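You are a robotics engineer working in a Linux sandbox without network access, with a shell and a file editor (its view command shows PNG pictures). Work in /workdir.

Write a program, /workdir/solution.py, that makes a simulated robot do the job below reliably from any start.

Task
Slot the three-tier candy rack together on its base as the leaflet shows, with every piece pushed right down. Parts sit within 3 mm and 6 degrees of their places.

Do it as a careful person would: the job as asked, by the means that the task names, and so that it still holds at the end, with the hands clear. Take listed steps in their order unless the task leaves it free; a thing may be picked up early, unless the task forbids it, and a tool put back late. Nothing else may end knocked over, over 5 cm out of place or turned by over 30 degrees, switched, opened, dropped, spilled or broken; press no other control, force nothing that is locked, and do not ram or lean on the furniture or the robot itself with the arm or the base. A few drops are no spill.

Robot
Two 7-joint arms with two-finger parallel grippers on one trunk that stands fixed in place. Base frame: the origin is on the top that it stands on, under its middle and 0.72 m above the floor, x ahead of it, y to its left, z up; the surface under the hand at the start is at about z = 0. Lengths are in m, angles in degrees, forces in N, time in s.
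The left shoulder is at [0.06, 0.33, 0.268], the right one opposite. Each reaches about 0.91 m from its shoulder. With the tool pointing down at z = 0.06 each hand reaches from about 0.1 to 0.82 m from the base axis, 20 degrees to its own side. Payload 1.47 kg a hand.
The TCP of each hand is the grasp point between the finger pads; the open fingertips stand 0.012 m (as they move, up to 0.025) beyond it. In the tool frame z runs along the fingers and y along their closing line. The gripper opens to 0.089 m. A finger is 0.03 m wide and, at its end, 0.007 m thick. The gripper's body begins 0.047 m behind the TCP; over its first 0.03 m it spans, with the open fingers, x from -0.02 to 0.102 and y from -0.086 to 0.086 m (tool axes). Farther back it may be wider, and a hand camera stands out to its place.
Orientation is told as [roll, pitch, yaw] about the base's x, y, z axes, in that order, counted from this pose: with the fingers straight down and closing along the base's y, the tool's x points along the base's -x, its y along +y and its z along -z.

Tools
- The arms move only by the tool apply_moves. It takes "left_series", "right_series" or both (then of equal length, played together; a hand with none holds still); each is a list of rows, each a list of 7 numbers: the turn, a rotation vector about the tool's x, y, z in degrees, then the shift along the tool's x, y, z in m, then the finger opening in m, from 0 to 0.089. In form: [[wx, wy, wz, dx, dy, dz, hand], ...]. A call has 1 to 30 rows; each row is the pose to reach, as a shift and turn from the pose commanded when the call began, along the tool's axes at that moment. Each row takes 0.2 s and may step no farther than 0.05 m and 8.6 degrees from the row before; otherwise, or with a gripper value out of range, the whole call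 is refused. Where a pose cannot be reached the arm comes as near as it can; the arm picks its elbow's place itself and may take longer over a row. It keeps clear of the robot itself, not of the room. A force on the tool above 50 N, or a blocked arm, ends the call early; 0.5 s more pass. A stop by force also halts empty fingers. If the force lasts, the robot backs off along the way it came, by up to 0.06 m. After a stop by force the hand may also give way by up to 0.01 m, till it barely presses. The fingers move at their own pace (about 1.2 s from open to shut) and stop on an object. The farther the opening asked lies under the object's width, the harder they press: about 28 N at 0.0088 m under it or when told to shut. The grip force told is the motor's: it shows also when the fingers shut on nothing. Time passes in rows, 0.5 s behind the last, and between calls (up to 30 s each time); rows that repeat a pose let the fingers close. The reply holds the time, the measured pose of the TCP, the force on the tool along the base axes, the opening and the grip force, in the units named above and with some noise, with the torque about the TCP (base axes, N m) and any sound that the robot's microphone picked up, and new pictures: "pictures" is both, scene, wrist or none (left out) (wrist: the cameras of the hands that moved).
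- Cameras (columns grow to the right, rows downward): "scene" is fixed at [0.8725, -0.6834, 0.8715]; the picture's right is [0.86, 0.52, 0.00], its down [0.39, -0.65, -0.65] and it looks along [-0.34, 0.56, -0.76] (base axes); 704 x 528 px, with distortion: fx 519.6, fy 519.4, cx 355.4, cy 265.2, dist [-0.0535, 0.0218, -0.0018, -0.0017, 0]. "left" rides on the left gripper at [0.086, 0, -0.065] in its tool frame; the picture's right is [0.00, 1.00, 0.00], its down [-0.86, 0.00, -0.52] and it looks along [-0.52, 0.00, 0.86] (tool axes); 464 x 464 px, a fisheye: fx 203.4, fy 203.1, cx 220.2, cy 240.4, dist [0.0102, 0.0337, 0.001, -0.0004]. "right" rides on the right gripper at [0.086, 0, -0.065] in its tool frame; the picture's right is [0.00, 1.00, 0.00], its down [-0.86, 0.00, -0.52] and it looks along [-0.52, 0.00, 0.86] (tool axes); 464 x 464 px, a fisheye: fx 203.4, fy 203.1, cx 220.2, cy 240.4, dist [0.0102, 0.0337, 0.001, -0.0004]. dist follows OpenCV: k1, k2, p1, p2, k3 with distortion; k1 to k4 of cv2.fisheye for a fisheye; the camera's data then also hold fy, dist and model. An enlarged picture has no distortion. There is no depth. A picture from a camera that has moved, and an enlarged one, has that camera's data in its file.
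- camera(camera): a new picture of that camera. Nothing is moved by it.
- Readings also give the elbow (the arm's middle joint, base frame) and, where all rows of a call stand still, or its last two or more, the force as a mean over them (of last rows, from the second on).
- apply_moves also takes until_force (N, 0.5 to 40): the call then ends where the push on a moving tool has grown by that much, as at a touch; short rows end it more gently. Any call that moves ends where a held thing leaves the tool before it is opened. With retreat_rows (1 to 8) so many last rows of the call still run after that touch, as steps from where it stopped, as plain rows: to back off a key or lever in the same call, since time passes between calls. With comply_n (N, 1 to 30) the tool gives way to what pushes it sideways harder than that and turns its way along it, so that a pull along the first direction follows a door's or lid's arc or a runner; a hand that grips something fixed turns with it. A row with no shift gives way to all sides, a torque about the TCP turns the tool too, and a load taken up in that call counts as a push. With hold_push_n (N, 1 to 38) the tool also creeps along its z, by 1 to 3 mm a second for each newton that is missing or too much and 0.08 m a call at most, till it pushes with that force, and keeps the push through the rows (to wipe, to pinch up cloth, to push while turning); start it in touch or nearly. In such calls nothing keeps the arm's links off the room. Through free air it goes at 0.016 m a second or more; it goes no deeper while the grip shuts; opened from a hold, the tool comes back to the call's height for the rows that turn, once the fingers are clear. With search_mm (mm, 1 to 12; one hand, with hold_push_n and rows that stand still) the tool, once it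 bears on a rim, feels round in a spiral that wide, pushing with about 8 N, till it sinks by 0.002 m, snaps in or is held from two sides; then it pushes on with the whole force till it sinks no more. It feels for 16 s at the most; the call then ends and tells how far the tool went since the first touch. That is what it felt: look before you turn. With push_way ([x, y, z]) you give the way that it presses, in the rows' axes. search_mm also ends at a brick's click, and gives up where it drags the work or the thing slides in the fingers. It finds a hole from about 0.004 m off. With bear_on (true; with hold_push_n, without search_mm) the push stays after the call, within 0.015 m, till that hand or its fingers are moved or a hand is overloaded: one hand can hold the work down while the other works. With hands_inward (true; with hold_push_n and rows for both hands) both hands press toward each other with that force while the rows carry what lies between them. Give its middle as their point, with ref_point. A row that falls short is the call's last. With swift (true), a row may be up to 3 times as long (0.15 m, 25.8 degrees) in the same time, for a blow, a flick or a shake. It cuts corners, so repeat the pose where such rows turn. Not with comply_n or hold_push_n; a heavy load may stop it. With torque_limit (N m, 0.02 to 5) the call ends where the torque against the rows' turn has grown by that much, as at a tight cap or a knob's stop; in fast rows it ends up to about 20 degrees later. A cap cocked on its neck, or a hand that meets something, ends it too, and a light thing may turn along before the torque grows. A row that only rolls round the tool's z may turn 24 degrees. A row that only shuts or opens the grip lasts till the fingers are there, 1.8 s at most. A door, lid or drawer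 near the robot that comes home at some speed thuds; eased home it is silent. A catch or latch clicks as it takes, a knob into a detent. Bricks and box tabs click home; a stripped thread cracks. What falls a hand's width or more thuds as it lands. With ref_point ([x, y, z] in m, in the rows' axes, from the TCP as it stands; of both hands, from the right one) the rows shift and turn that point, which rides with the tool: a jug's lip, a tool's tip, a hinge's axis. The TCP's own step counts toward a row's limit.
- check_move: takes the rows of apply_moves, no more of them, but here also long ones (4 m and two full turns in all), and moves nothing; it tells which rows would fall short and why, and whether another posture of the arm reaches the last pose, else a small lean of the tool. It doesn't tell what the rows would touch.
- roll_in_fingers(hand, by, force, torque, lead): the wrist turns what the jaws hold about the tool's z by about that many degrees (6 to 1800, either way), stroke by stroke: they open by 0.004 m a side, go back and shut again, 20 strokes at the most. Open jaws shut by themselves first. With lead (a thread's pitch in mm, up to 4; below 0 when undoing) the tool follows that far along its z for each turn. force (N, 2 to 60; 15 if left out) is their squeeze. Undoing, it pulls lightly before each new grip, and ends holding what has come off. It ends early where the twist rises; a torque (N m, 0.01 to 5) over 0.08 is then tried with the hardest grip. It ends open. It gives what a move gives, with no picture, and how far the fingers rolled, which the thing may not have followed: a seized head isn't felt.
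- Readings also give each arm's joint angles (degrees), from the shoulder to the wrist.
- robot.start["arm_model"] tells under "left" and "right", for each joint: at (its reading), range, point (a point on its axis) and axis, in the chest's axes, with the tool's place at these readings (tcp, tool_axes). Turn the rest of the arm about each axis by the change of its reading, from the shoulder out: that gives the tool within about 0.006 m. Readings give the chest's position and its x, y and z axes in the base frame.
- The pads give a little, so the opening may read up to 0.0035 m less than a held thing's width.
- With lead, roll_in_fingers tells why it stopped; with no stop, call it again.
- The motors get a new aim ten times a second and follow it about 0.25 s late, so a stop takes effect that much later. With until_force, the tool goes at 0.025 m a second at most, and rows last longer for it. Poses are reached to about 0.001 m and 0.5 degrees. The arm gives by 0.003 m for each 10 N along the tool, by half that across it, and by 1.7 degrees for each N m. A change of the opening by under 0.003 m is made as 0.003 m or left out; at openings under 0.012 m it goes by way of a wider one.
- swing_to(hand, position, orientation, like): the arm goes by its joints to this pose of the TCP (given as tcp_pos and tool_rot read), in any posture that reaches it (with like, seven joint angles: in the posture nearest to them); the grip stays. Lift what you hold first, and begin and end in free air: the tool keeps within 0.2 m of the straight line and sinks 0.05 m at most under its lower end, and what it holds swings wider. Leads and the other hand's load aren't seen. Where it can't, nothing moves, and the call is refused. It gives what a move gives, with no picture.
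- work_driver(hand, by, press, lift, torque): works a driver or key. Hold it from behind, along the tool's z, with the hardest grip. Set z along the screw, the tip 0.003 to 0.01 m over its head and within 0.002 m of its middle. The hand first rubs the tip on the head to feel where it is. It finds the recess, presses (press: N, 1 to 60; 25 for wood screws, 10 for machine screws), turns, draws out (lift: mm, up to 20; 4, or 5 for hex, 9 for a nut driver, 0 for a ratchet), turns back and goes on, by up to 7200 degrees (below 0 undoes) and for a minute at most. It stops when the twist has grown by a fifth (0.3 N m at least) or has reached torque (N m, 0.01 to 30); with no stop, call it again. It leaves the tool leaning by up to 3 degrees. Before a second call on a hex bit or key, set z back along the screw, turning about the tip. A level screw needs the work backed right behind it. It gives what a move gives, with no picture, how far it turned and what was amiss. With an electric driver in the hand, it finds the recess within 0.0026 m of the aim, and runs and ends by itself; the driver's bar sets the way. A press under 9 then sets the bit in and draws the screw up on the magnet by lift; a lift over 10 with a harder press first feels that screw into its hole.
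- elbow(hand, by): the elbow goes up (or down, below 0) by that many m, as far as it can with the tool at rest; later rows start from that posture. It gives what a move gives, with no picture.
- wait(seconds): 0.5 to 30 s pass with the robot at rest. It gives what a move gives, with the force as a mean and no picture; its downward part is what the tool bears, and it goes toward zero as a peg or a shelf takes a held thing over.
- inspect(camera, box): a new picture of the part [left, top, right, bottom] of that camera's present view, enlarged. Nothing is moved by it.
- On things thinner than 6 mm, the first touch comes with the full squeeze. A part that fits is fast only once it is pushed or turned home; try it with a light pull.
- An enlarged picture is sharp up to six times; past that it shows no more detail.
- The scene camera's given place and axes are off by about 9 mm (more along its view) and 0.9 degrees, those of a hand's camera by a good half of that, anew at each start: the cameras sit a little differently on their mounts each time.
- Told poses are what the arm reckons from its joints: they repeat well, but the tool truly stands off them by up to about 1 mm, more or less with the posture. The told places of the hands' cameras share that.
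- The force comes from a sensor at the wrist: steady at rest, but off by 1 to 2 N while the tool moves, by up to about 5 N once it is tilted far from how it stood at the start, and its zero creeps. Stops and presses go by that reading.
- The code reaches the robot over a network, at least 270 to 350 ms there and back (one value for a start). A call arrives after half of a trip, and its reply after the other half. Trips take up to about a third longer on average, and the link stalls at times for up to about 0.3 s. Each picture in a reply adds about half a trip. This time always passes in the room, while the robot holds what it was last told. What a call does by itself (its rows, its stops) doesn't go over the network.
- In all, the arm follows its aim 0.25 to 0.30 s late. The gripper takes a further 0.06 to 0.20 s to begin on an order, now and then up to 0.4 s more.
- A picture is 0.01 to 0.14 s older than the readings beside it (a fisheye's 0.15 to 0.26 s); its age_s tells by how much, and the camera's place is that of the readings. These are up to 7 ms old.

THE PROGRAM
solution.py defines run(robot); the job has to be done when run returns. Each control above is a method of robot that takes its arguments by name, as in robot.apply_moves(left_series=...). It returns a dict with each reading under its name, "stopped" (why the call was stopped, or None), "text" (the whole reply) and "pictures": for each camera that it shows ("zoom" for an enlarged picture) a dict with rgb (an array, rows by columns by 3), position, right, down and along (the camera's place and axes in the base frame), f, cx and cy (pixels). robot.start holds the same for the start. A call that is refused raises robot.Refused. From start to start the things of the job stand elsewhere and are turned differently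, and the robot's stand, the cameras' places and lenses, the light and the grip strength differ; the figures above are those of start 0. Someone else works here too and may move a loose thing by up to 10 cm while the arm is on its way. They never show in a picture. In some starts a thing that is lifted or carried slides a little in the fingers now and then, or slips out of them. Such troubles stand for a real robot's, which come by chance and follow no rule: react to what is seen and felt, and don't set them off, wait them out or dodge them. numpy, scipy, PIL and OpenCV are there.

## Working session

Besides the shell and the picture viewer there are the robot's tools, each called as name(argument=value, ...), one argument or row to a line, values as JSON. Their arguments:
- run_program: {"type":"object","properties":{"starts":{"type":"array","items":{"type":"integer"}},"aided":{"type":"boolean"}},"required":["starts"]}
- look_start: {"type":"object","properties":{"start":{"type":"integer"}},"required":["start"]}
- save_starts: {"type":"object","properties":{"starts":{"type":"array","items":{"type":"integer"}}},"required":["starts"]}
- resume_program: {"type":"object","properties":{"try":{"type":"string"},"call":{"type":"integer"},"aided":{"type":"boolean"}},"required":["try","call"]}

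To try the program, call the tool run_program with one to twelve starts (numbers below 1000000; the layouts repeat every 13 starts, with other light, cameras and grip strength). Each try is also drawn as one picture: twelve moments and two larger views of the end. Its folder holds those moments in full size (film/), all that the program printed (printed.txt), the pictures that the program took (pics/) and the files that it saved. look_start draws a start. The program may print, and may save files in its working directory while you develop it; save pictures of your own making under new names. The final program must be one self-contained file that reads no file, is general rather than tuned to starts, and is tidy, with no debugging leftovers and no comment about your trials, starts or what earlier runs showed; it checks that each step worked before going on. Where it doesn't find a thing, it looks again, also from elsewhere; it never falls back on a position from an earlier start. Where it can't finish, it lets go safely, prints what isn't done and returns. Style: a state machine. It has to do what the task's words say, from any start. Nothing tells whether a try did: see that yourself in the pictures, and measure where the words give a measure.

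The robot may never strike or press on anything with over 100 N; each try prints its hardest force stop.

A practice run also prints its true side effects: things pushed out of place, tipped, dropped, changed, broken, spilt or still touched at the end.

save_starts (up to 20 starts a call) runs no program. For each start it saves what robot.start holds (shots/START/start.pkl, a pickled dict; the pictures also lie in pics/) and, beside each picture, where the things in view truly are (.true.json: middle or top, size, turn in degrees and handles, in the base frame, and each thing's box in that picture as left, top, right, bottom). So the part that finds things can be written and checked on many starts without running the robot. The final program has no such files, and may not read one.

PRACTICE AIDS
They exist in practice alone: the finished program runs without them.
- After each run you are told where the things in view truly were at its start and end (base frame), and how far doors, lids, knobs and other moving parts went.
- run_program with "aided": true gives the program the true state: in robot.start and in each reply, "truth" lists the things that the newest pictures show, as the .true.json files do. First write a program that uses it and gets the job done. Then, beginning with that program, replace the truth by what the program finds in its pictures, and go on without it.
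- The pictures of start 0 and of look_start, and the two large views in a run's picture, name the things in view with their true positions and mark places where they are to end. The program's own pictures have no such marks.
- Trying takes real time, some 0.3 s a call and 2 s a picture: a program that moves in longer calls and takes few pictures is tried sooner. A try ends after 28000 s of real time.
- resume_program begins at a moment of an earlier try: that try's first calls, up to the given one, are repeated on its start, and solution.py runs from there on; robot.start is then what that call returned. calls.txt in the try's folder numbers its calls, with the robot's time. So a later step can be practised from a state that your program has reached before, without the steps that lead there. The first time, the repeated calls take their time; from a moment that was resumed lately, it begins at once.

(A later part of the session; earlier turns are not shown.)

```bash
cd /workdir; ls; ls dev runs; cat dev/p1_model.py
```

```text
dev
mont.py
pics
runs
shots
solution.py
start0
dev:
cal8.pkl
dbg.py
e1.py
e2.py
e3.py
e4.py
e5.py
kin0.py
lib0.py
lib1.py
p1_model.py
p2_vision.py
t1.py
t2.py
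t3.py
vis0.py

runs:
002_start1
003_start1
004_start0
005_start0
006_start0
008_start0
009_start0
"""Slot the three-tier candy rack together on its base.

Every piece is found with the wrist cameras by fitting its outline to the picture, gripped, measured
again in the hand over its place, lowered with a compliant, force-limited push and checked afterwards.

Jig frame: origin in the middle of the base's top, x towards the rack's front, y to the left, z up.
"""
import cv2
import numpy as np
from scipy.spatial.transform import Rotation

MM = 1e-3
DEG = np.pi / 180
EX, EY, EZ = np.eye(3)


# ---------------------------------------------------------------- poses

def frame(position=(0, 0, 0), yaw=0.0, pitch=0.0, roll=0.0):
    """A 4 x 4 pose from a position and angles in degrees."""
    pose = np.eye(4)
    pose[:3, :3] = Rotation.from_euler("xyz", [roll, pitch, yaw], degrees=True).as_matrix()
    pose[:3, 3] = position
    return pose


def nudge(six):
    """A pose from a shift in mm and a rotation vector in degrees."""
    pose = np.eye(4)
    pose[:3, :3] = cv2.Rodrigues(np.asarray(six[3:6], float) * DEG)[0]
    pose[:3, 3] = np.asarray(six[:3]) * MM
    return pose


def as_nudge(pose):
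    return np.r_[pose[:3, 3] / MM, Rotation.from_matrix(pose[:3, :3]).as_rotvec(degrees=True)]


def inverse(pose):
    back = np.eye(4)
    back[:3, :3] = pose[:3, :3].T
    back[:3, 3] = -pose[:3, :3].T @ pose[:3, 3]
    return back


def carry(pose, points):
    return np.asarray(points) @ pose[:3, :3].T + pose[:3, 3]


def moved(pose, x=0.0, y=0.0, z=0.0):
    """The pose shifted along the axes of the frame that it is given in."""
    return frame((x, y, z)) @ pose


def heading(pose):
    return np.degrees(np.arctan2(pose[1, 0], pose[0, 0]))


def wrap(angle):
    return (angle + 180) % 360 - 180


def unit(vector):
    return np.asarray(vector, float) / np.linalg.norm(vector)


POINTING_DOWN = frame(pitch=180)
CAMERA_PLACE = np.array([0.086, 0, -0.065])


def tool(position, yaw, pitch=0.0):
    """The pose of a tool that points down, in the angles that the robot tells."""
    return frame(position, yaw, pitch) @ POINTING_DOWN


# ---------------------------------------------------------------- the kit's shapes (mm)

class Shape:
    """Points along the visible edges of a piece, and boxes that fill it and can hide other things."""

    def __init__(self, name):
        self.name = name
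        self.rows, self.box_list = [], []

    def edge(self, start, end, normal_a, normal_b, dark_side=(0, 0, 0), spacing=3.0):
        start, end = np.array(start, float), np.array(end, float)
        length = np.linalg.norm(end - start)
        margin = min(1.5, 0.3 * length)
        count = max(2, int(round((length - 2 * margin) / spacing)) + 1)
        way = (end - start) / length
        for s in np.linspace(margin, length - margin, count):
            self.rows.append([(start + s * way) * MM, way, unit(normal_a), unit(normal_b), dark_side])

    def box(self, x, y, z):
        self.box_list.append(np.array([x, y, z], float).T * MM)

    def slab(self, length, width, thickness, slots):
        """A flat board, top at z = 0, with dark slots given as (x, y, size in x, size in y)."""
        for x, y, dx, dy, sign in [(0, 0, length, width, 1)] + [(*slot, -1) for slot in slots]:
            for out, along, a, b in ((EX, EY, dx, dy), (-EX, EY, dx, dy), (EY, EX, dy, dx), (-EY, EX, dy, dx)):
                middle = np.array([x, y, 0]) + out * a / 2
                self.edge(middle - along * b / 2, middle + along * b / 2, EZ, sign * out,
                          -out if sign < 0 else (0, 0, 0), 4.0 if sign > 0 else 1.5)
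        self.box((-length / 2, length / 2), (-width / 2, width / 2), (-thickness, 0))

    def plate(self, outline, thickness, spacing=3.0):
        """An upright board from its outline in x and z, counter-clockwise; None skips a stretch."""
        corners = [None if c is None else np.array([c[0], 0.0, c[1]]) for c in outline]
        half, last_out = EY * thickness / 2, None
        for a, b in zip(corners + corners[:1], corners[1:] + corners[:2]):
            if a is None or b is None:
                last_out = None
                continue
            way = unit(b - a)
            out = np.array([way[2], 0, -way[0]])
            if last_out is not None and last_out @ way < -0.3:
                self.edge(a - half, a + half, last_out, out, spacing=1.5)
            if np.linalg.norm(b - a) > 4.5 and not (a is corners[0] and last_out is not None):
                for sign in (1, -1):
                    self.edge(a + sign * half, b + sign * half, sign * EY, out, spacing=spacing)
            last_out = out

    def tab(self, x, width, thickness, root, tip, chamfer=(1.5, 3.0)):
        """A tongue with a chamfered end."""
        up = EZ * np.sign(tip - root)
        neck = tip - chamfer[1] * up[2]
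        for out, along, a, b in ((EX, EY, width, thickness), (-EX, EY, width, thickness),
                                 (EY, EX, thickness, width), (-EY, EX, thickness, width)):
            slope = out * chamfer[1] + up * chamfer[0]
            low = np.array([x, 0, neck]) + out * a / 2
            high = np.array([x, 0, tip]) + out * (a / 2 - chamfer[0])
            self.edge(low - along * b / 2, low + along * b / 2, out, slope, spacing=2.0)
            self.edge(high - along * (b / 2 - chamfer[0]), high + along * (b / 2 - chamfer[0]), up, slope, spacing=2.0)
        for sx in (1, -1):
            for sy in (1, -1):
                corner = np.array([x + sx * width / 2, sy * thickness / 2, 0])
                self.edge(corner + EZ * root, corner + EZ * neck, sx * EX, sy * EY, spacing=2.0)
        self.box((x - width / 2, x + width / 2), (-thickness / 2, thickness / 2), sorted((root, neck)))

    def done(self):
        self.points, self.ways, self.normal_a, self.normal_b, self.dark = np.array(self.rows, float).transpose(1, 0, 2)
        self.boxes = np.array(self.box_list)
        return self


SIDE_Y = 100.0
FEET_X = (-50.0, 65.0)
FOOT_DEPTH = 14.0
TIER_X = (62.0, 0.0, -62.0)
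TIER_Z = (50.0, 75.0, 100.0)
TAB_HEIGHT = 24.0
SHELF_THICKNESS = 9.0
NOTCH_X = (93.0, 31.0, -31.0, -93.0)
NOTCH_Z = (12.0, 37.0, 62.0, 87.0)
NOTCH_DEPTH = 12.0
LANE_Y = 33.3
DIVIDER_TAB = 8.0


def base_shape():
    shape = Shape("base")
    shape.slab(220, 250, 15, [(x, y, 30.6, 9.6) for x in FEET_X for y in (-SIDE_Y, SIDE_Y)])
    return shape.done()


def shelf_shape(name, lanes):
    shape = Shape(name)
    shape.slab(240, 55, SHELF_THICKNESS,
               [(x, 0, 9.6, 30.6) for x in (-SIDE_Y, SIDE_Y)] + [(x, 0, 6.6, 24.6) for x in lanes])
    return shape.done()


def side_shape():
    shape = Shape("side")
    outline = [(108, 0), (108, 24), (98.3, 24), (96.3, 21), (96.3, NOTCH_Z[0]), (89.7, NOTCH_Z[0])]
    for x, z, notch in zip(TIER_X, TIER_Z, NOTCH_Z[1:]):
        outline += [(x + 27.7, z - 3), (x + 25.7, z), (x + 15, z), None, (x - 15, z), (x - 25.7, z),
                    (x - 27.7, z - 3), (x - 27.7, notch), (x - 34.3, notch)]
        shape.box((x - 27.7, x + 27.7), (-4.5, 4.5), (0, z - 1))
        shape.box((x - 34.3, x - 27.7), (-4.5, 4.5), (0, notch))
        shape.tab(x, 30, 9, z, z + TAB_HEIGHT)
    outline += [(-96.3, 109), (-98.3, 112), (-108, 112), (-108, 0)]
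    for x in FEET_X:
        outline += [(x - 15, 0), None, (x + 15, 0)]
        shape.tab(x, 30, 9, 0, -FOOT_DEPTH)
    shape.plate(outline, 9)
    shape.box((96.3, 108), (-4.5, 4.5), (0, 23))
    shape.box((89.7, 96.3), (-4.5, 4.5), (0, NOTCH_Z[0]))
    shape.box((-108, -96.3), (-4.5, 4.5), (0, 111))
    return shape.done()


def rounded_top(half_length, height, radius):
    arc = [(half_length - radius + radius * np.cos(a), height - radius + radius * np.sin(a))
           for a in np.linspace(0, np.pi / 2, 5)]
    return arc + [(-x, z) for x, z in arc[::-1]]


def panel_shape(name, height):
    shape = Shape(name)
    outline = [(120, 0)] + rounded_top(120, height, 10) + [(-120, 0)]
    for x in (-SIDE_Y, SIDE_Y):
        outline += [(x - 7, 0), (x - 5, 3), (x - 5, NOTCH_DEPTH), (x + 5, NOTCH_DEPTH), (x + 5, 3), (x + 7, 0)]
    shape.plate(outline, 6)
    shape.box((-120, 120), (-3, 3), (NOTCH_DEPTH, height - 8))
    shape.box((-113, 113), (-3, 3), (NOTCH_DEPTH, height))
    shape.box((-94, 94), (-3, 3), (0, NOTCH_DEPTH))
    shape.height = height
    return shape.done()


def divider_shape():
    shape = Shape("divider")
    shape.plate([(26, 0)] + rounded_top(26, 26, 8) + [(-26, 0), (-12, 0), None, (12, 0)], 6, spacing=1.5)
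    shape.tab(0, 24, 6, 0, -DIVIDER_TAB, (1.5, 2.5))
    shape.box((-26, 26), (-3, 3), (0, 20))
    shape.box((-20, 20), (-3, 3), (0, 26))
    return shape.done()


BASE = base_shape()
SIDE = side_shape()
SHELF = shelf_shape("two-slot shelf", (-LANE_Y, LANE_Y))
TOP_SHELF = shelf_shape("one-slot shelf", (0,))
LIP = panel_shape("lip", 75)
HEADER = panel_shape("header", 112)
DIVIDER = divider_shape()


def gripper_boxes(gap):
    """Boxes round the fingers and the gripper's body, in the tool frame."""
    half = gap / 2 / MM
    tip = 25.5 - 13 * (gap / 0.089) ** 2
    boxes = [((-42, 42), (-62, 62), (-200, -52))]
    for sign in (1, -1):
        boxes.append(((-16, 16), sorted((sign * (half - 0.3), sign * (half + 9))), (tip - 42, tip + 0.5)))
        boxes.append(((-10, 10), sorted((sign * half, sign * (half + 15))), (tip - 42, tip - 6)))
        boxes.append(((-16, 16), sorted((sign * half, sign * (half + 21))), (-60, tip - 39)))
        boxes.append(((-16, 16), sorted((sign * 5, sign * (half + 55))), (-100, tip - 62)))
    return np.array(boxes, float).transpose(0, 2, 1) * MM
```

```bash
cd /workdir; cat dev/p2_vision.py; cat dev/dbg.py; cat dev/t1.py
```

```text
# ---------------------------------------------------------------- pictures and outline fitting

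class View:
    """One picture with its lens; `told` is the camera's pose as the robot reckons it."""

    def __init__(self, picture):
        self.data = picture
        self.image = cv2.GaussianBlur(np.log(picture["rgb"].astype(np.float32) + 25), (0, 0), 0.6)
        self.told = np.eye(4)
        axes = np.array([picture["right"], picture["down"], picture["along"]]).T
        self.told[:3, :3] = Rotation.from_matrix(axes).as_matrix()
        self.told[:3, 3] = picture["position"]
        self.pose = self.told
        self.hiders = []
        self.slopes = {}

    def project(self, points):
        """Pixels of points that are given in the camera's frame."""
        data = self.data
        x, y, z = np.moveaxis(points, -1, 0)
        if data.get("model") == "fisheye":
            k = data["dist"]
            radius = np.hypot(x, y) + 1e-12
            angle = np.minimum(np.arctan2(radius, z), 1.6)
            a2 = angle * angle
            scale = angle * (1 + a2 * (k[0] + a2 * (k[1] + a2 * (k[2] + a2 * k[3])))) / radius
            x, y = x * scale, y * scale
        else:
            z = np.maximum(z, 1e-4)
            x, y = np.clip(x / z, -3, 3), np.clip(y / z, -3, 3)
            if data.get("model") == "radial":
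                k = data["dist"]
                r2 = x * x + y * y
                gain = 1 + r2 * (k[0] + r2 * (k[1] + r2 * k[4]))
                x, y = (x * gain + 2 * k[2] * x * y + k[3] * (r2 + 2 * x * x),
                        y * gain + k[2] * (r2 + 2 * y * y) + 2 * k[3] * x * y)
        return np.stack([data["f"] * x + data["cx"], data.get("fy", data["f"]) * y + data["cy"]], -1)

    def inside(self, pixels, margin=4):
        height, width = self.image.shape[:2]
        x, y = np.moveaxis(pixels, -1, 0)
        good = (x > margin) & (y > margin) & (x < width - 1 - margin) & (y < height - 1 - margin)
        if self.data.get("model") == "fisheye":
            good &= np.hypot(x - self.data["cx"], y - self.data["cy"]) < 0.515 * width - margin
        return good

    def sample(self, pixels, image=None):
        image = self.image if image is None else image
        flat = np.asarray(pixels, np.float32).reshape(-1, 2)
        padded = np.resize(flat, (-(-len(flat) // 1024) * 1024, 2)).reshape(-1, 1024, 2)
        values = cv2.remap(image, padded, None, cv2.INTER_LINEAR, borderMode=cv2.BORDER_REPLICATE)
        return values.reshape(padded.size // 2, -1)[:len(flat)].reshape(*pixels.shape[:-1], -1)

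    def slope_field(self, blur):
        """The colour gradient's structure tensor (xx, xy, yy), spread over `blur` pixels."""
        if blur not in self.slopes:
            gx = cv2.Sobel(self.image, cv2.CV_32F, 1, 0, scale=1 / 8)
            gy = cv2.Sobel(self.image, cv2.CV_32F, 0, 1, scale=1 / 8)
            tensor = np.dstack([(gx * gx).mean(2), (gx * gy).mean(2), (gy * gy).mean(2)])
            strength = tensor[..., :1] + tensor[..., 2:]
            self.slopes[blur] = cv2.GaussianBlur(tensor / (strength + 0.03 ** 2), (0, 0), blur)
        return self.slopes[blur]


def hidden(eye, points, hiders, slack=0.3 * MM):
    """Which points lie behind one of the hiders, a list of (pose, boxes), as seen from the eye."""
    blocked = np.zeros(len(points), bool)
    for pose, boxes in hiders:
        back = inverse(pose)
        origin = carry(back, eye)
        rays = carry(back, points) - origin
        rays[np.abs(rays) < 1e-9] = 1e-9
        a = (boxes[:, None, 0] + slack - origin) / rays
        b = (boxes[:, None, 1] - slack - origin) / rays
        enter, leave = np.minimum(a, b).max(2), np.maximum(a, b).min(2)
        blocked |= ((enter < leave) & (leave > 0) & (enter < 0.995)).any(0)
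    return blocked


class Sighting:
    """The edge points of a shape that one view should show, and where the picture really has them.

    `place(x)` gives the shape's pose in the camera's frame for the unknowns x.
    """

    def __init__(self, view, shape, place, others=()):
        self.view, self.shape, self.place = view, shape, place
        to_camera = inverse(view.pose)
        self.hiders = [(to_camera @ pose, boxes) for pose, boxes in list(others) + view.hiders]

    def choose(self, x):
        shape, view, pose = self.shape, self.view, self.place(x)
        points = carry(pose, shape.points)
        rays = points / np.linalg.norm(points, axis=1)[:, None]
        facing_a = -np.sum(rays * (shape.normal_a @ pose[:3, :3].T), 1)
        facing_b = -np.sum(rays * (shape.normal_b @ pose[:3, :3].T), 1)
        pixels = view.project(points)
        along = view.project(points + MM * shape.ways @ pose[:3, :3].T) - pixels
        scale = np.linalg.norm(along, axis=1)
        good = (np.maximum(facing_a, facing_b) > 0.12) & view.inside(pixels) & (scale > 0.2) & (points[:, 2] > 0.005)
        index = np.flatnonzero(good)
        index = index[~hidden(np.zeros(3), points[index], self.hiders + [(pose, shape.boxes)])]
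        self.index, self.points, self.pixels = index, shape.points[index], pixels[index]
        self.along = along[index] / scale[index, None]
        self.across = self.along[:, ::-1] * [1, -1]
        dark = view.project(points[index] + MM * shape.dark[index] @ pose[:3, :3].T) - self.pixels
        self.darker = np.sign(np.round(np.sum(dark * self.across, 1), 6))
        self.share = np.clip(scale[index] * 1.5, 0.3, 1)

    def search(self, reach):
        """Find the edge nearest to each point, up to `reach` pixels across it."""
        count = len(self.points)
        self.weight, self.target = np.zeros(count), self.pixels
        if not count:
            return
        steps = np.arange(-reach - 1.5, reach + 1.51, 0.5)
        line = self.pixels[:, None] + steps[:, None] * self.across[:, None]
        profile = sum(self.view.sample(line + s * self.along[:, None]) for s in (-1, 0, 1)) / 3
        slope = profile[:, 2:] - profile[:, :-2]
        strength = np.where(self.darker[:, None] != 0, np.maximum(-self.darker[:, None] * slope.mean(2), 0),
                            np.sqrt((slope ** 2).mean(2)))
        before, middle, after = strength[:, :-2], strength[:, 1:-1], strength[:, 2:]
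        offsets = steps[2:-2]
        merit = np.where((middle >= before) & (middle > after), np.sqrt(middle), 0) * np.exp(-(offsets / reach) ** 2)
        rows, best = np.arange(count), merit.argmax(1)
        a, b, c = before[rows, best], middle[rows, best], after[rows, best]
        offset = offsets[best] + 0.25 * np.clip((c - a) / np.maximum(2 * b - a - c, 1e-9), -1, 1)
        self.target = self.pixels + offset[:, None] * self.across
        self.weight = (merit[rows, best] > 0) * np.clip((b - 0.008) / 0.04, 0, 1) * self.share

    def misses(self, x):
        return np.sum((self.view.project(carry(self.place(x), self.points)) - self.target) * self.across, 1)

    def support(self, x):
        """The part of the expected outline that the picture confirms."""
        if not len(self.points):
            return 0.0
        return float(np.sum((self.weight > 0.15 * self.share) * (np.abs(self.misses(x)) < 0.8) * self.share)
                     / np.sum(self.share))

    def scores(self, candidates, blur):
        """How well the picture's edges agree with the outline for each candidate of the unknowns."""
        if not len(self.points):
            return np.zeros(len(candidates))
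        pick = slice(None, None, max(1, len(self.points) // 200))
        poses = np.array([self.place(x) for x in candidates])
        pixels = self.view.project(self.points[pick] @ poses[:, :3, :3].transpose(0, 2, 1) + poses[:, None, :3, 3])
        xx, xy, yy = np.moveaxis(self.view.sample(pixels, self.view.slope_field(blur)), -1, 0)
        nx, ny = self.across[pick].T
        agree = (xx - yy) * (nx * nx - ny * ny) + 4 * xy * nx * ny
        return (agree * self.view.inside(pixels)) @ self.share[pick] * len(self.points) / len(nx)


def fit(sightings, x, spread, reaches=(4, 2.5, 1.5, 1.5), prior=None):
    """Adjust the unknowns until the outlines lie on the picture's edges; returns them and their errors.

    `spread` tells how far each unknown may plausibly be from `prior`; those with none stay as they are.
    """
    x, spread = np.array(x, float), np.array(spread, float)
    prior = x.copy() if prior is None else np.array(prior, float)
    free = np.flatnonzero(spread > 0)
    for reach in reaches:
        for sighting in sightings:
            sighting.choose(x)
            sighting.search(reach)
        trust = np.concatenate([s.weight for s in sightings])
        for _ in range(3):
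            misses = np.concatenate([s.misses(x) for s in sightings])
            slopes = np.array([np.concatenate([s.misses(x + 0.01 * np.eye(len(x))[i]) for s in sightings]) - misses
                               for i in free]).T / 0.01
            weight = trust / (1 + (misses / (0.25 * reach)) ** 2) ** 2 / 0.7 ** 2
            normal = slopes.T @ (slopes * weight[:, None]) + np.diag(spread[free] ** -2)
            x[free] -= np.linalg.solve(normal, slopes.T @ (weight * misses) + (x - prior)[free] / spread[free] ** 2)
    errors = np.zeros(len(x))
    errors[free] = np.sqrt(np.diag(np.linalg.inv(normal)))
    return x, errors


def grid(x, spans):
    """All combinations of steps round x; `spans` maps an unknown's index to (range, step)."""
    axes = [np.arange(-round(span / step), round(span / step) + 1) * step for span, step in spans.values()]
    candidates = np.tile(np.array(x, float), (int(np.prod([len(a) for a in axes])), 1))
    candidates[:, list(spans)] += np.stack(np.meshgrid(*axes, indexing="ij"), -1).reshape(len(candidates), -1)
    return candidates


def best_on_grid(sightings, x, spans, blur):
    candidates = grid(x, spans)
    total = np.zeros(len(candidates))
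    for sighting in sightings:
        sighting.choose(x)
        total += sighting.scores(candidates, blur)
    return candidates[total.argmax()]


def support(sightings, x):
    sizes = [s.share.sum() for s in sightings]
    return float(np.dot(sizes, [s.support(x) for s in sightings]) / max(sum(sizes), 1e-9))
import pickle, glob, sys, time
from PIL import Image, ImageDraw
np.set_printoptions(precision=2,suppress=True,linewidth=170)
def mont(ims,cols,out='/tmp/m.png'):
    ims=[i if isinstance(i,Image.Image) else Image.fromarray(i) for i in ims]
    w=max(i.width for i in ims); h=max(i.height for i in ims)
    W=Image.new('RGB',(w*cols,h*((len(ims)+cols-1)//cols)))
    for j,i in enumerate(ims): W.paste(i,(w*(j%cols),h*(j//cols)))
    W.save(out)
def draw(ss,x,k=2,crop=None,text=''):
    v=ss[0].view
    im=Image.fromarray(cv2.resize(v.data['rgb'],None,fx=k,fy=k,interpolation=cv2.INTER_CUBIC)); d=ImageDraw.Draw(im)
    for s in ss:
        if s.view is not v: continue
        s.choose(x); s.search(1.5)
        if not len(s.points): continue
        ok=(s.weight>0.15*s.share)&(np.abs(s.misses(x))<0.8)
        for p,o in zip((s.pixels+.5)*k-.5,ok): d.rectangle([p[0]-.4,p[1]-.4,p[0]+.6,p[1]+.6],fill=(0,255,255) if o else (255,0,0))
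    if crop: im=im.crop([c*k for c in crop])
    ImageDraw.Draw(im).text((3,3),text,fill='yellow')
    return im
def toolpose(r,h):
    a=r[h+'_tool_rot']; return tool(r[h+'_tcp_pos'],0)*1 if 0 else frame(r[h+'_tcp_pos'],a[2],a[1],a[0])@POINTING_DOWN
def load8(path='../runs/008_start0/log.pkl'):
    L=pickle.load(open(path,'rb')); out=[]; st={}
    for t,r in L:
        st.update({k:v for k,v in r.items() if k!='pictures'})
        if r.get('pictures'):
            h,p=list(r['pictures'].items())[0]; v=View(p); v.tag=t; v.hand=h; v.tool=toolpose(st,h); v.gap=st[h+'_finger_gap']; v.hiders=[(v.tool,gripper_boxes(v.gap))]; v.truth=st.get('truth'); out.append(v)
    return out
for f in ('p1_model.py','p2_vision.py','dbg.py'): exec(open(f).read())
V=load8()
J0=frame((0.535,-0.055,0.029))
ims=[];cal={}
for h in ('right','left'):
  allv=[v for v in V if v.tag=='cal' and v.hand==h]
  print(h,as_nudge(inverse(allv[0].tool)@allv[0].told))
  for sel in ([0,1,2,3,4,5,6],[0,1,4],[0,1,4,5],[0,1,4,6],[1,3,6]):
    vs=[allv[i] for i in sel]
    ss=[Sighting(v,BASE,lambda x,v=v: inverse(v.told@nudge(x[:6]))@J0@nudge(x[6:])) for v in vs]
    t=time.time()
    x=best_on_grid(ss,np.zeros(12),{0:(10,2),1:(10,2),2:(10,2)},2)
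    x,e=fit(ss,x,[5,5,5,.6,.6,.6,10,10,10,.1,.1,2],(6,4,2.5,1.5,1.5),prior=np.zeros(12))
    print(sel,x,'sup',round(support(ss,x),2),'rms',np.array([np.std(s.misses(x)[s.weight>.3]) for s in ss]),round(time.time()-t,1))
    if len(sel)==7:
        print('  err',e); cal[h]=x; ims.append(draw(ss[1:2],x))
        for s in ss:
            v=s.view; s2=Sighting(v,BASE,lambda y,v=v: inverse(v.told@nudge(x[:6]))@J0@nudge(y))
            y,e=fit([s2],x[6:],[3,3,3,.3,.3,1],(1.5,1.5)); print('     view',y-x[6:])
pickle.dump(cal,open('cal8.pkl','wb'))
mont(ims,2)
```

```bash
cd /workdir; cat dev/lib0.py dev/kin0.py dev/lib1.py dev/e4.py; cat dev/e5.py
```

```text
import numpy as np, pickle
from scipy.spatial.transform import Rotation as Rot
R0=np.diag([-1.,1.,-1.])
def Rz(d): return Rot.from_euler('z',d,degrees=True).as_matrix()
def ori(yaw=0,pitch=0,roll=0):
    return Rot.from_euler('xyz',[roll,pitch,yaw],degrees=True).as_matrix()@R0
LOG=[]
class Bot:
    def __init__(s,robot):
        s.r=robot; s.st=dict(robot.start); s.gap={h:min(0.089,s.st[h+'_finger_gap']) for h in('left','right')}
    def up(s,rep,tag=''):
        for k,v in rep.items():
            if k.startswith(('left_','right_')) or k in('clock','truth','stopped'): s.st[k]=v
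        LOG.append((tag,{k:v for k,v in rep.items()}))
        return rep
    def pose(s,h):
        r=s.st[h+'_tool_rot']
        return np.array(s.st[h+'_tcp_pos']),ori(r[2],r[1],r[0])
    def move(s,h,p=None,R=None,gap=None,step=0.04,astep=8,hold=0,show=True,tag='',**kw):
        p0,Rc=s.pose(h)
        p=p0 if p is None else np.array(p,float); R=Rc if R is None else R
        if gap is not None: s.gap[h]=gap
        d=Rc.T@(p-p0); w=Rot.from_matrix(Rc.T@R).as_rotvec(degrees=True)
        n=max(1,int(np.ceil(max(np.linalg.norm(d)/step,np.linalg.norm(w)/astep))))
        n=min(n,30-hold)
        rows=[[*map(float,w*k/n),*map(float,d*k/n),s.gap[h]] for k in list(range(1,n+1))+[n]*hold]
        rep=s.up(s.r.apply_moves(**{h+'_series':rows},**kw),tag)
        if show: s.show(h,rep,tag,p)
        return rep
    def show(s,h,rep,tag='',p=None):
        print(tag,h,'t',rep['clock'],'aim',None if p is None else np.round(p,4),rep[h+'_tcp_pos'],rep[h+'_tool_rot'],'F',rep[h+'_force'],'M',rep[h+'_moment'],'gap',rep[h+'_finger_gap'],rep[h+'_gripper_force'],'q',rep[h+'_joint angles'],rep['stopped'] or '')
    def cam(s,h,tag=''):
        return s.up(s.r.camera(camera=h),tag)
    def zoom(s,h,box,tag=''):
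        return s.up(s.r.inspect(camera=h,box=[int(b) for b in box]),tag)
    def save(s):
        pickle.dump(LOG,open('log.pkl','wb'))
class Kin:
    def __init__(s,start,h):
        m=start['arm_model'][h]; c=np.array(start['chest position']); A=np.array(start['chest axes']).T
        s.at=np.array(m['at']); s.rng=np.array(m['range'])
        s.pt=np.array(m['point'])@A.T+c; ax=np.array(m['axis'])@A.T; s.ax=ax/np.linalg.norm(ax,axis=1)[:,None]
        s.tcp=A@np.array(m['tcp'])+c; s.R=Rot.from_matrix(A@np.array(m['tool_axes']).T).as_matrix()
    def fk(s,q):
        R=np.eye(3); t=np.zeros(3); P=[];Z=[]
        Rs=Rot.from_rotvec(s.ax*np.radians(np.array(q)-s.at)[:,None]).as_matrix()
        for i in range(7):
            P.append(R@s.pt[i]+t); Z.append(R@s.ax[i])
            t=t+R@(s.pt[i]-Rs[i]@s.pt[i]); R=R@Rs[i]
        return R@s.tcp+t,R@s.R,np.array(P),np.array(Z)
    def ik(s,p,R,q0,q3=0.):
        q=np.array(q0,float); q[2]=q3; idx=[0,1,3,4,5,6]
        for it in range(80):
            pc,Rc,P,Z=s.fk(q)
            e=np.r_[p-pc,0.3*Rot.from_matrix(R@Rc.T).as_rotvec()]
            if np.linalg.norm(e)<1e-5: break
            J=np.vstack([np.cross(Z,pc-P).T,0.3*Z.T])[:,idx]
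            d=np.linalg.solve(J.T@J+1e-5*np.eye(6),J.T@e); d*=min(1,0.4/np.abs(d).max())
            q[idx]+=np.degrees(d)
        return q,np.linalg.norm(e)
def swing(b,h,p,yaw,pitch=0,roll=0,q3=0.,show=False):
    k=b.kin[h]; R=ori(yaw,pitch,roll)
    az=np.degrees(np.arctan2(p[1]-k.pt[0][1],p[0]-k.pt[0][0])); sg=1 if h=='right' else -1
    q7=(-180+sg*(az-yaw)+180)%360-180
    q,e=k.ik(np.array(p),R,[sg*az,10,0,110,0,60,q7],q3)
    rep=b.up(b.r.swing_to(hand=h,position=list(map(float,p)),orientation=[roll,pitch,yaw],like=list(map(float,q))))
    if show: b.show(h,rep,'swing %s'%np.round(q,0),p)
def proj(p,X):
    A=np.array([p['right'],p['down'],p['along']]); c=(np.asarray(X)-np.array(p['position']))@A.T
    fx=p['f']; fy=p.get('fy',fx); m=p.get('model')
    if m=='fisheye':
        r=np.hypot(c[...,0],c[...,1])+1e-12; t=np.arctan2(r,c[...,2]); k=p['dist']
        td=t*(1+k[0]*t**2+k[1]*t**4+k[2]*t**6+k[3]*t**8); x=c[...,0]/r*td; y=c[...,1]/r*td
    else:
        x=c[...,0]/c[...,2]; y=c[...,1]/c[...,2]
    return np.stack([fx*x+p['cx'],fy*y+p['cy']],-1)
def zoom_at(b,h,p,X,half):
    uv=proj(p,np.array(X)); 
    return b.zoom(h,np.clip([uv[0]-half,uv[1]-half,uv[0]+half,uv[1]+half],0,464))
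def tcp_for(cam,R): return np.array(cam)-R@[0.086,0,-0.065]
def run(robot):
    b=Bot(robot); b.kin={h:Kin(robot.start,h) for h in('left','right')}
    try: job(robot,b)
    finally: b.save()
def job(robot,b):
    base=[t for t in robot.start['truth'] if t['name']=='candy rack base'][0]
    psi=round((base['yaw']-90)/45)*45
    c=np.array([0.535,-0.055,0]) if psi==0 else np.array([0.4812,0.0066,0])
    Rj=Rz(psi)
    J=lambda u,v,z: c+Rj@[u,v,z]
    def tr(h,name):
        p,R=b.pose(h)
        ts=[t for t in b.st['truth'] if name in t['name']]
        if not ts: return
        t=min(ts,key=lambda t:np.linalg.norm(np.array(t['centre'])-p))
        print('   TRUTH',name,'jig',np.round(Rj.T@(np.array(t['centre'])-c)*1000,1),'tool',np.round(R.T@(np.array(t['centre'])-p)*1000,1),t['yaw'],t['tilt'],t['foot_top_z'])
    def say(h,tag,rep=None):
        s=b.st; p,R=b.pose(h)
        print(tag,h[0],s['clock'],np.round(Rj.T@(p-c)*1000,1),s[h+'_tool_rot'],'F',np.round(Rj.T@s[h+'_force'],1),'M',s[h+'_moment'],'g',s[h+'_finger_gap'],s[h+'_gripper_force'],'q3',s[h+'_joint angles'][2],(s['stopped'] or '')[:60],[l for l in (rep or {}).get('text','').split('\n') if 'sound' in l or 'heard' in l] or '')
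    def mv(h,u,v,z,yaw,tilt=0,fine=False,tag='',**kw):
        R=ori(psi+yaw,tilt); p=J(u,v,z)
        pics=kw.pop('pictures',None)
        rep=b.move(h,p,R,show=False,tag=tag,hold=kw.pop('hold',2 if fine else 0),**kw)
        for k in range(3 if fine else 0):
            if np.linalg.norm(b.pose(h)[0]-p)<0.0003: break
            rep=b.move(h,p,R,show=False,hold=2,tag=tag)
            if k==2: print('   not settled',np.round((b.pose(h)[0]-p)*1000,1))
        if pics: b.cam(h,tag)
        if rep['stopped'] or tag.startswith('!'): say(h,tag,rep)
        return rep
    def sw(h,u,v,z,yaw): swing(b,h,J(u,v,z),psi+yaw)
    def grip(h,g,tag):
        b.gap[h]=g
        rep=b.up(robot.apply_moves(**{h+'_series':[[0,0,0,0,0,0,g]]}),tag); return rep
    def insert(h,u,v,z0,z1,yaw,name,tilt=0):
        mv(h,u,v,z0+0.012,yaw,tilt,fine=True,step=0.02,pictures=1,tag='hover '+name); tr(h,name)
        mv(h,u,v,z0,yaw,tilt,fine=True,step=0.01,tag='!above')
        for z in np.linspace(z0,z1,4)[1:]:
            p,R=b.pose(h); rep=b.move(h,p+[0,0,z-p[2]],R,show=False,step=0.003,until_force=12,hold=0); say(h,'  in',rep)
            if rep['stopped']: break
        p,R=b.pose(h); rep=b.move(h,p+[0,0,-0.006],R,show=False,step=0.002,until_force=15); say(h,'  push',rep); tr(h,name)
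    R_,L_='right','left'
    # calibration views
    sw(L_,0.0,0.3,0.33,180)
    for h in (R_,L_):
        sw(h,0,0,0.27,180)
        for u,v,z,yaw,tilt in ((0,0,0.16,180,0),(0,0,0.16,90,0),(0,0,0.16,135,0),(0,0,0.16,225,0),(0,0,0.16,270,0),(-0.04,0,0.24,180,0),(-0.08,0,0.16,180,20)):
            mv(h,u,v,z,yaw,tilt,hold=2,pictures=1,tag='cal')
        mv(h,0,-0.25 if h==R_ else 0.25,0.3,135,pictures=1,hold=2,tag='over')
    T=0.029
    h=R_
    for u0,v1 in ((-0.13,0.1),(-0.078,-0.1)):
        sw(h,u0,-0.3,0.26,90)
        mv(h,u0,-0.3,0.19,90,gap=0.025,fine=True,pictures=1,tag='look side')
        mv(h,u0,-0.3,0.112,90,step=0.02,until_force=8); mv(h,u0,-0.3,0.112,90,fine=True)
        grip(h,0,'grip'); b.cam(h,'gripped side'); say(h,'gripped'); tr(h,'side')
        mv(h,u0,-0.3,0.26,90,step=0.02,tag='!lifted'); tr(h,'side')
        mv(h,0,v1,0.26,180,step=0.03,pictures=1,tag='high side')
        insert(h,0,v1,T+0.084+0.017,T+0.084+0.001,180,'side')
        grip(h,0.025,'open'); mv(h,0,v1,0.2,180,step=0.02,hold=1,pictures=1,tag='placed side'); tr(h,'side')
        mv(h,0,v1,0.26,180)
    mv(h,0.05,-0.3,0.3,90)
    h=L_
    sh=[t for t in robot.start['truth'] if 'shelf' in t['name']]
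    order={0:(-0.049,0.036,0.121),1:(-0.049,0.121,0.036)}[0 if psi==0 else 1]
    for k,u0 in enumerate(order):
        u1=0.062-0.062*k; zt=T+0.059+0.025*k
        tilt=0; dv=0
        if psi and u0>0.1: tilt=-18; dv=-0.03
        if psi and 0<u0<0.1: tilt=0; dv=-0.01
        sw(h,u0*0.3,0.25,0.25,90)
        mv(h,u0,0.3+dv,0.10,90,tilt,gap=0.075,fine=True,pictures=1,tag='!look shelf')
        mv(h,u0,0.3+dv,0.038,90,tilt,step=0.02,until_force=8); mv(h,u0,0.3+dv,0.038,90,tilt,fine=True)
        grip(h,0.04,'grip'); b.cam(h,'gripped shelf'); say(h,'gripped'); tr(h,'shelf')
        mv(h,u0,0.3+dv,0.07,90,tilt,step=0.02)
        mv(h,u0*0.7,0.28+dv,0.2,90,tilt,step=0.02,tag='!lifted'); tr(h,'shelf')
        mv(h,u1,dv,0.2,90,tilt,step=0.03,pictures=1,tag='high shelf')
        insert(h,u1,dv,zt+0.005+0.027,zt+0.005+0.001,90,'shelf',tilt)
        grip(h,0.066,'open'); mv(h,u1,dv,0.2,90,tilt,step=0.02,hold=1,pictures=1,tag='placed shelf'); tr(h,'shelf')
        mv(h,u1,0,0.25,90)
    mv(h,0,0.3,0.3,135)
    h=R_
    for k,u0 in enumerate((0.13,0.078,0.026,-0.026)):
        name='lip' if k<3 else 'header'; H=0.075 if k<3 else 0.112; over=0.009 if k<3 else -0.004
        u1=0.093-0.062*k; zb=T+0.001+0.025*k
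        sw(h,u0,-0.3,0.26,90)
        mv(h,u0,-0.3,0.18,90,gap=0.022,fine=True,pictures=1,tag='look '+name)
        mv(h,u0,-0.3,0.014+H+over,90,step=0.02,until_force=8); mv(h,u0,-0.3,0.014+H+over,90,fine=True)
        grip(h,0,'grip'); b.cam(h,'gripped '+name); say(h,'gripped'); tr(h,name)
        zc=0.175+H+over
        mv(h,u0,-0.3,zc,90,step=0.02,tag='!lifted'); tr(h,name)
        mv(h,u1,0,zc,90,step=0.03,pictures=1,tag='high '+name)
        off=0.002 if k<3 else -0.0015
        ztop=T+0.059+0.025*min(k,2)
        mv(h,u1+off,0,ztop+0.012+H+over,90,fine=True,step=0.02,pictures=1,tag='hover0 '+name)
        mv(h,u1+off,0,ztop-0.004+H+over,90,step=0.005,until_force=8,tag='!beside')
        if k<3: insert(h,u1,0,zb+0.036+H+over,zb+0.001+H+over,90,name)
        else:
            mv(h,u1,0,ztop-0.004+H+over,90,fine=True,tag='!against')
            mv(h,u1,0,zb+H+over-0.005,90,step=0.003,until_force=15,tag='!push'); tr(h,name)
        grip(h,0.022,'open'); mv(h,u1,0,zb+H+0.07,90,step=0.02,hold=1,pictures=1,tag='placed '+name); tr(h,name)
        mv(h,u1,0,0.3,90)
    mv(h,0.05,-0.3,0.3,90)
    h=L_
    for k,(u1,v1,t) in enumerate(((0.062,-0.0333,0),(0.062,0.0333,0),(0,-0.0333,1),(0,0.0333,1),(-0.062,0,2))):
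        v0=0.208+0.046*k; zt=T+0.059+0.025*t
        sw(h,-0.1,v0,0.27,180)
        mv(h,-0.13,v0,0.105,180,gap=0.022,fine=True,pictures=1,tag='look divider')
        mv(h,-0.13,v0,0.054,180,step=0.02,until_force=8); mv(h,-0.13,v0,0.054,180,fine=True)
        grip(h,0,'grip'); b.cam(h,'gripped divider'); say(h,'gripped'); tr(h,'divider')
        mv(h,-0.13,v0,0.08,180,step=0.02)
        mv(h,u1,0.2,0.23,180,step=0.03,tag='!lifted'); tr(h,'divider')
        mv(h,u1,v1,0.23,180,step=0.03,pictures=1,tag='high divider')
        insert(h,u1,v1,zt+0.030+0.011,zt+0.030+0.001,180,'divider')
        grip(h,0.022,'open'); mv(h,u1,v1,zt+0.085,180,step=0.02,hold=1,pictures=1,tag='placed divider'); tr(h,'divider')
        mv(h,u1,v1,0.27,180)
    mv(h,0.02,0,0.3,180,hold=2,pictures=1,tag='final')
    mv(h,0,0.3,0.3,180)
def run(robot):
    b=Bot(robot); b.kin={h:Kin(robot.start,h) for h in('left','right')}
    c=np.array([0.535,-0.055,0]); cmd={}
    def sw(h,u,v,z,yaw):
        swing(b,h,c+[u,v,z],yaw); cmd[h]=(c+[u,v,z],ori(yaw))
    def mv(h,u,v,z,yaw,tag='',step=0.03,hold=0,gap=None,**kw):
        p0,Rc=cmd[h]; p=c+[u,v,z]; R=ori(yaw)
        if gap is not None: b.gap[h]=gap
        d=Rc.T@(p-p0); w=Rot.from_matrix(Rc.T@R).as_rotvec(degrees=True)
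        n=max(1,int(np.ceil(max(np.linalg.norm(d)/step,np.linalg.norm(w)/8)-1e-6)))
        rows=[[*map(float,w*k/n),*map(float,d*k/n),b.gap[h]] for k in list(range(1,n+1))+[n]*hold]
        rep=b.up(robot.apply_moves(**{h+'_series':rows},**kw)); cmd[h]=(p,R)
        pm,Rm=b.pose(h)
        if tag: print(tag,rep['clock'],'cmd',np.round((p-c)*1000,1),'err',np.round((pm-p)*1000,1),np.round(Rot.from_matrix(Rm@R.T).as_rotvec(degrees=True),1),'F',rep[h+'_force'],rep[h+'_moment'],(rep['stopped'] or '')[:50],[l[:200] for l in rep['text'].split('\n') if not l.startswith(('left','right','chest','clock','stopped'))] or '')
        if rep['stopped'] or kw.get('comply_n') or kw.get('hold_push_n'): cmd[h]=(pm,R)
        return rep
    def truth(name,h):
        t=min([t for t in b.st['truth'] if name in t['name']],key=lambda t:np.linalg.norm(np.array(t['centre'])-b.pose(h)[0])); print('    ',np.round((np.array(t['centre'])-c)*1000),t['tilt'],t['yaw'])
    h='left'
    sw(h,-0.1,0.208,0.2,180)
    mv(h,-0.13,0.208,0.1,180,'a',gap=0.022)
    mv(h,-0.13,0.208,0.1,180,'still')
    mv(h,-0.13,0.208,0.1,180,'still',hold=4)
    for k in range(1,6): mv(h,-0.13+0.0003*k,0.208,0.1,180,'u+')
    for k in range(1,6): mv(h,-0.13,0.208+0.0003*k,0.1,180,'v+')
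    for z in (0.09,0.08,0.07,0.06,0.054): mv(h,-0.13,0.208,z,180,'down')
    mv(h,-0.13,0.208,0.054,180,'grip',gap=0,pictures='wrist')
    mv(h,-0.13,0.208,0.09,180)
    u0,v0,z0=-0.049,0.3-0.0333,0.063
    for du,dv in ((0.0013,0),(0,-0.0013)):
      for name,kw in (('plain',dict(until_force=5)),('comply',dict(until_force=12,comply_n=1.5)),('push',None)):
        print('--',name,du,dv)
        mv(h,u0+du,v0+dv,0.09,180); mv(h,u0+du,v0+dv,z0+0.010,180,'above',hold=1)
        if kw: mv(h,u0+du,v0+dv,z0-0.003,180,name,step=0.002,**kw)
        else: mv(h,u0+du,v0+dv,z0+0.010,180,name,hold=10,hold_push_n=5,comply_n=1.5)
        truth('divider',h)
        p=cmd[h][0]-c; mv(h,p[0],p[1],0.09,180,'up')
    mv(h,u0,v0,0.09,180); mv(h,u0,v0+0.003,z0+0.010,180,'above',hold=1)
    mv(h,u0,v0+0.003,z0+0.010,180,'search',hold=2,hold_push_n=8,search_mm=4); truth('divider',h)
```

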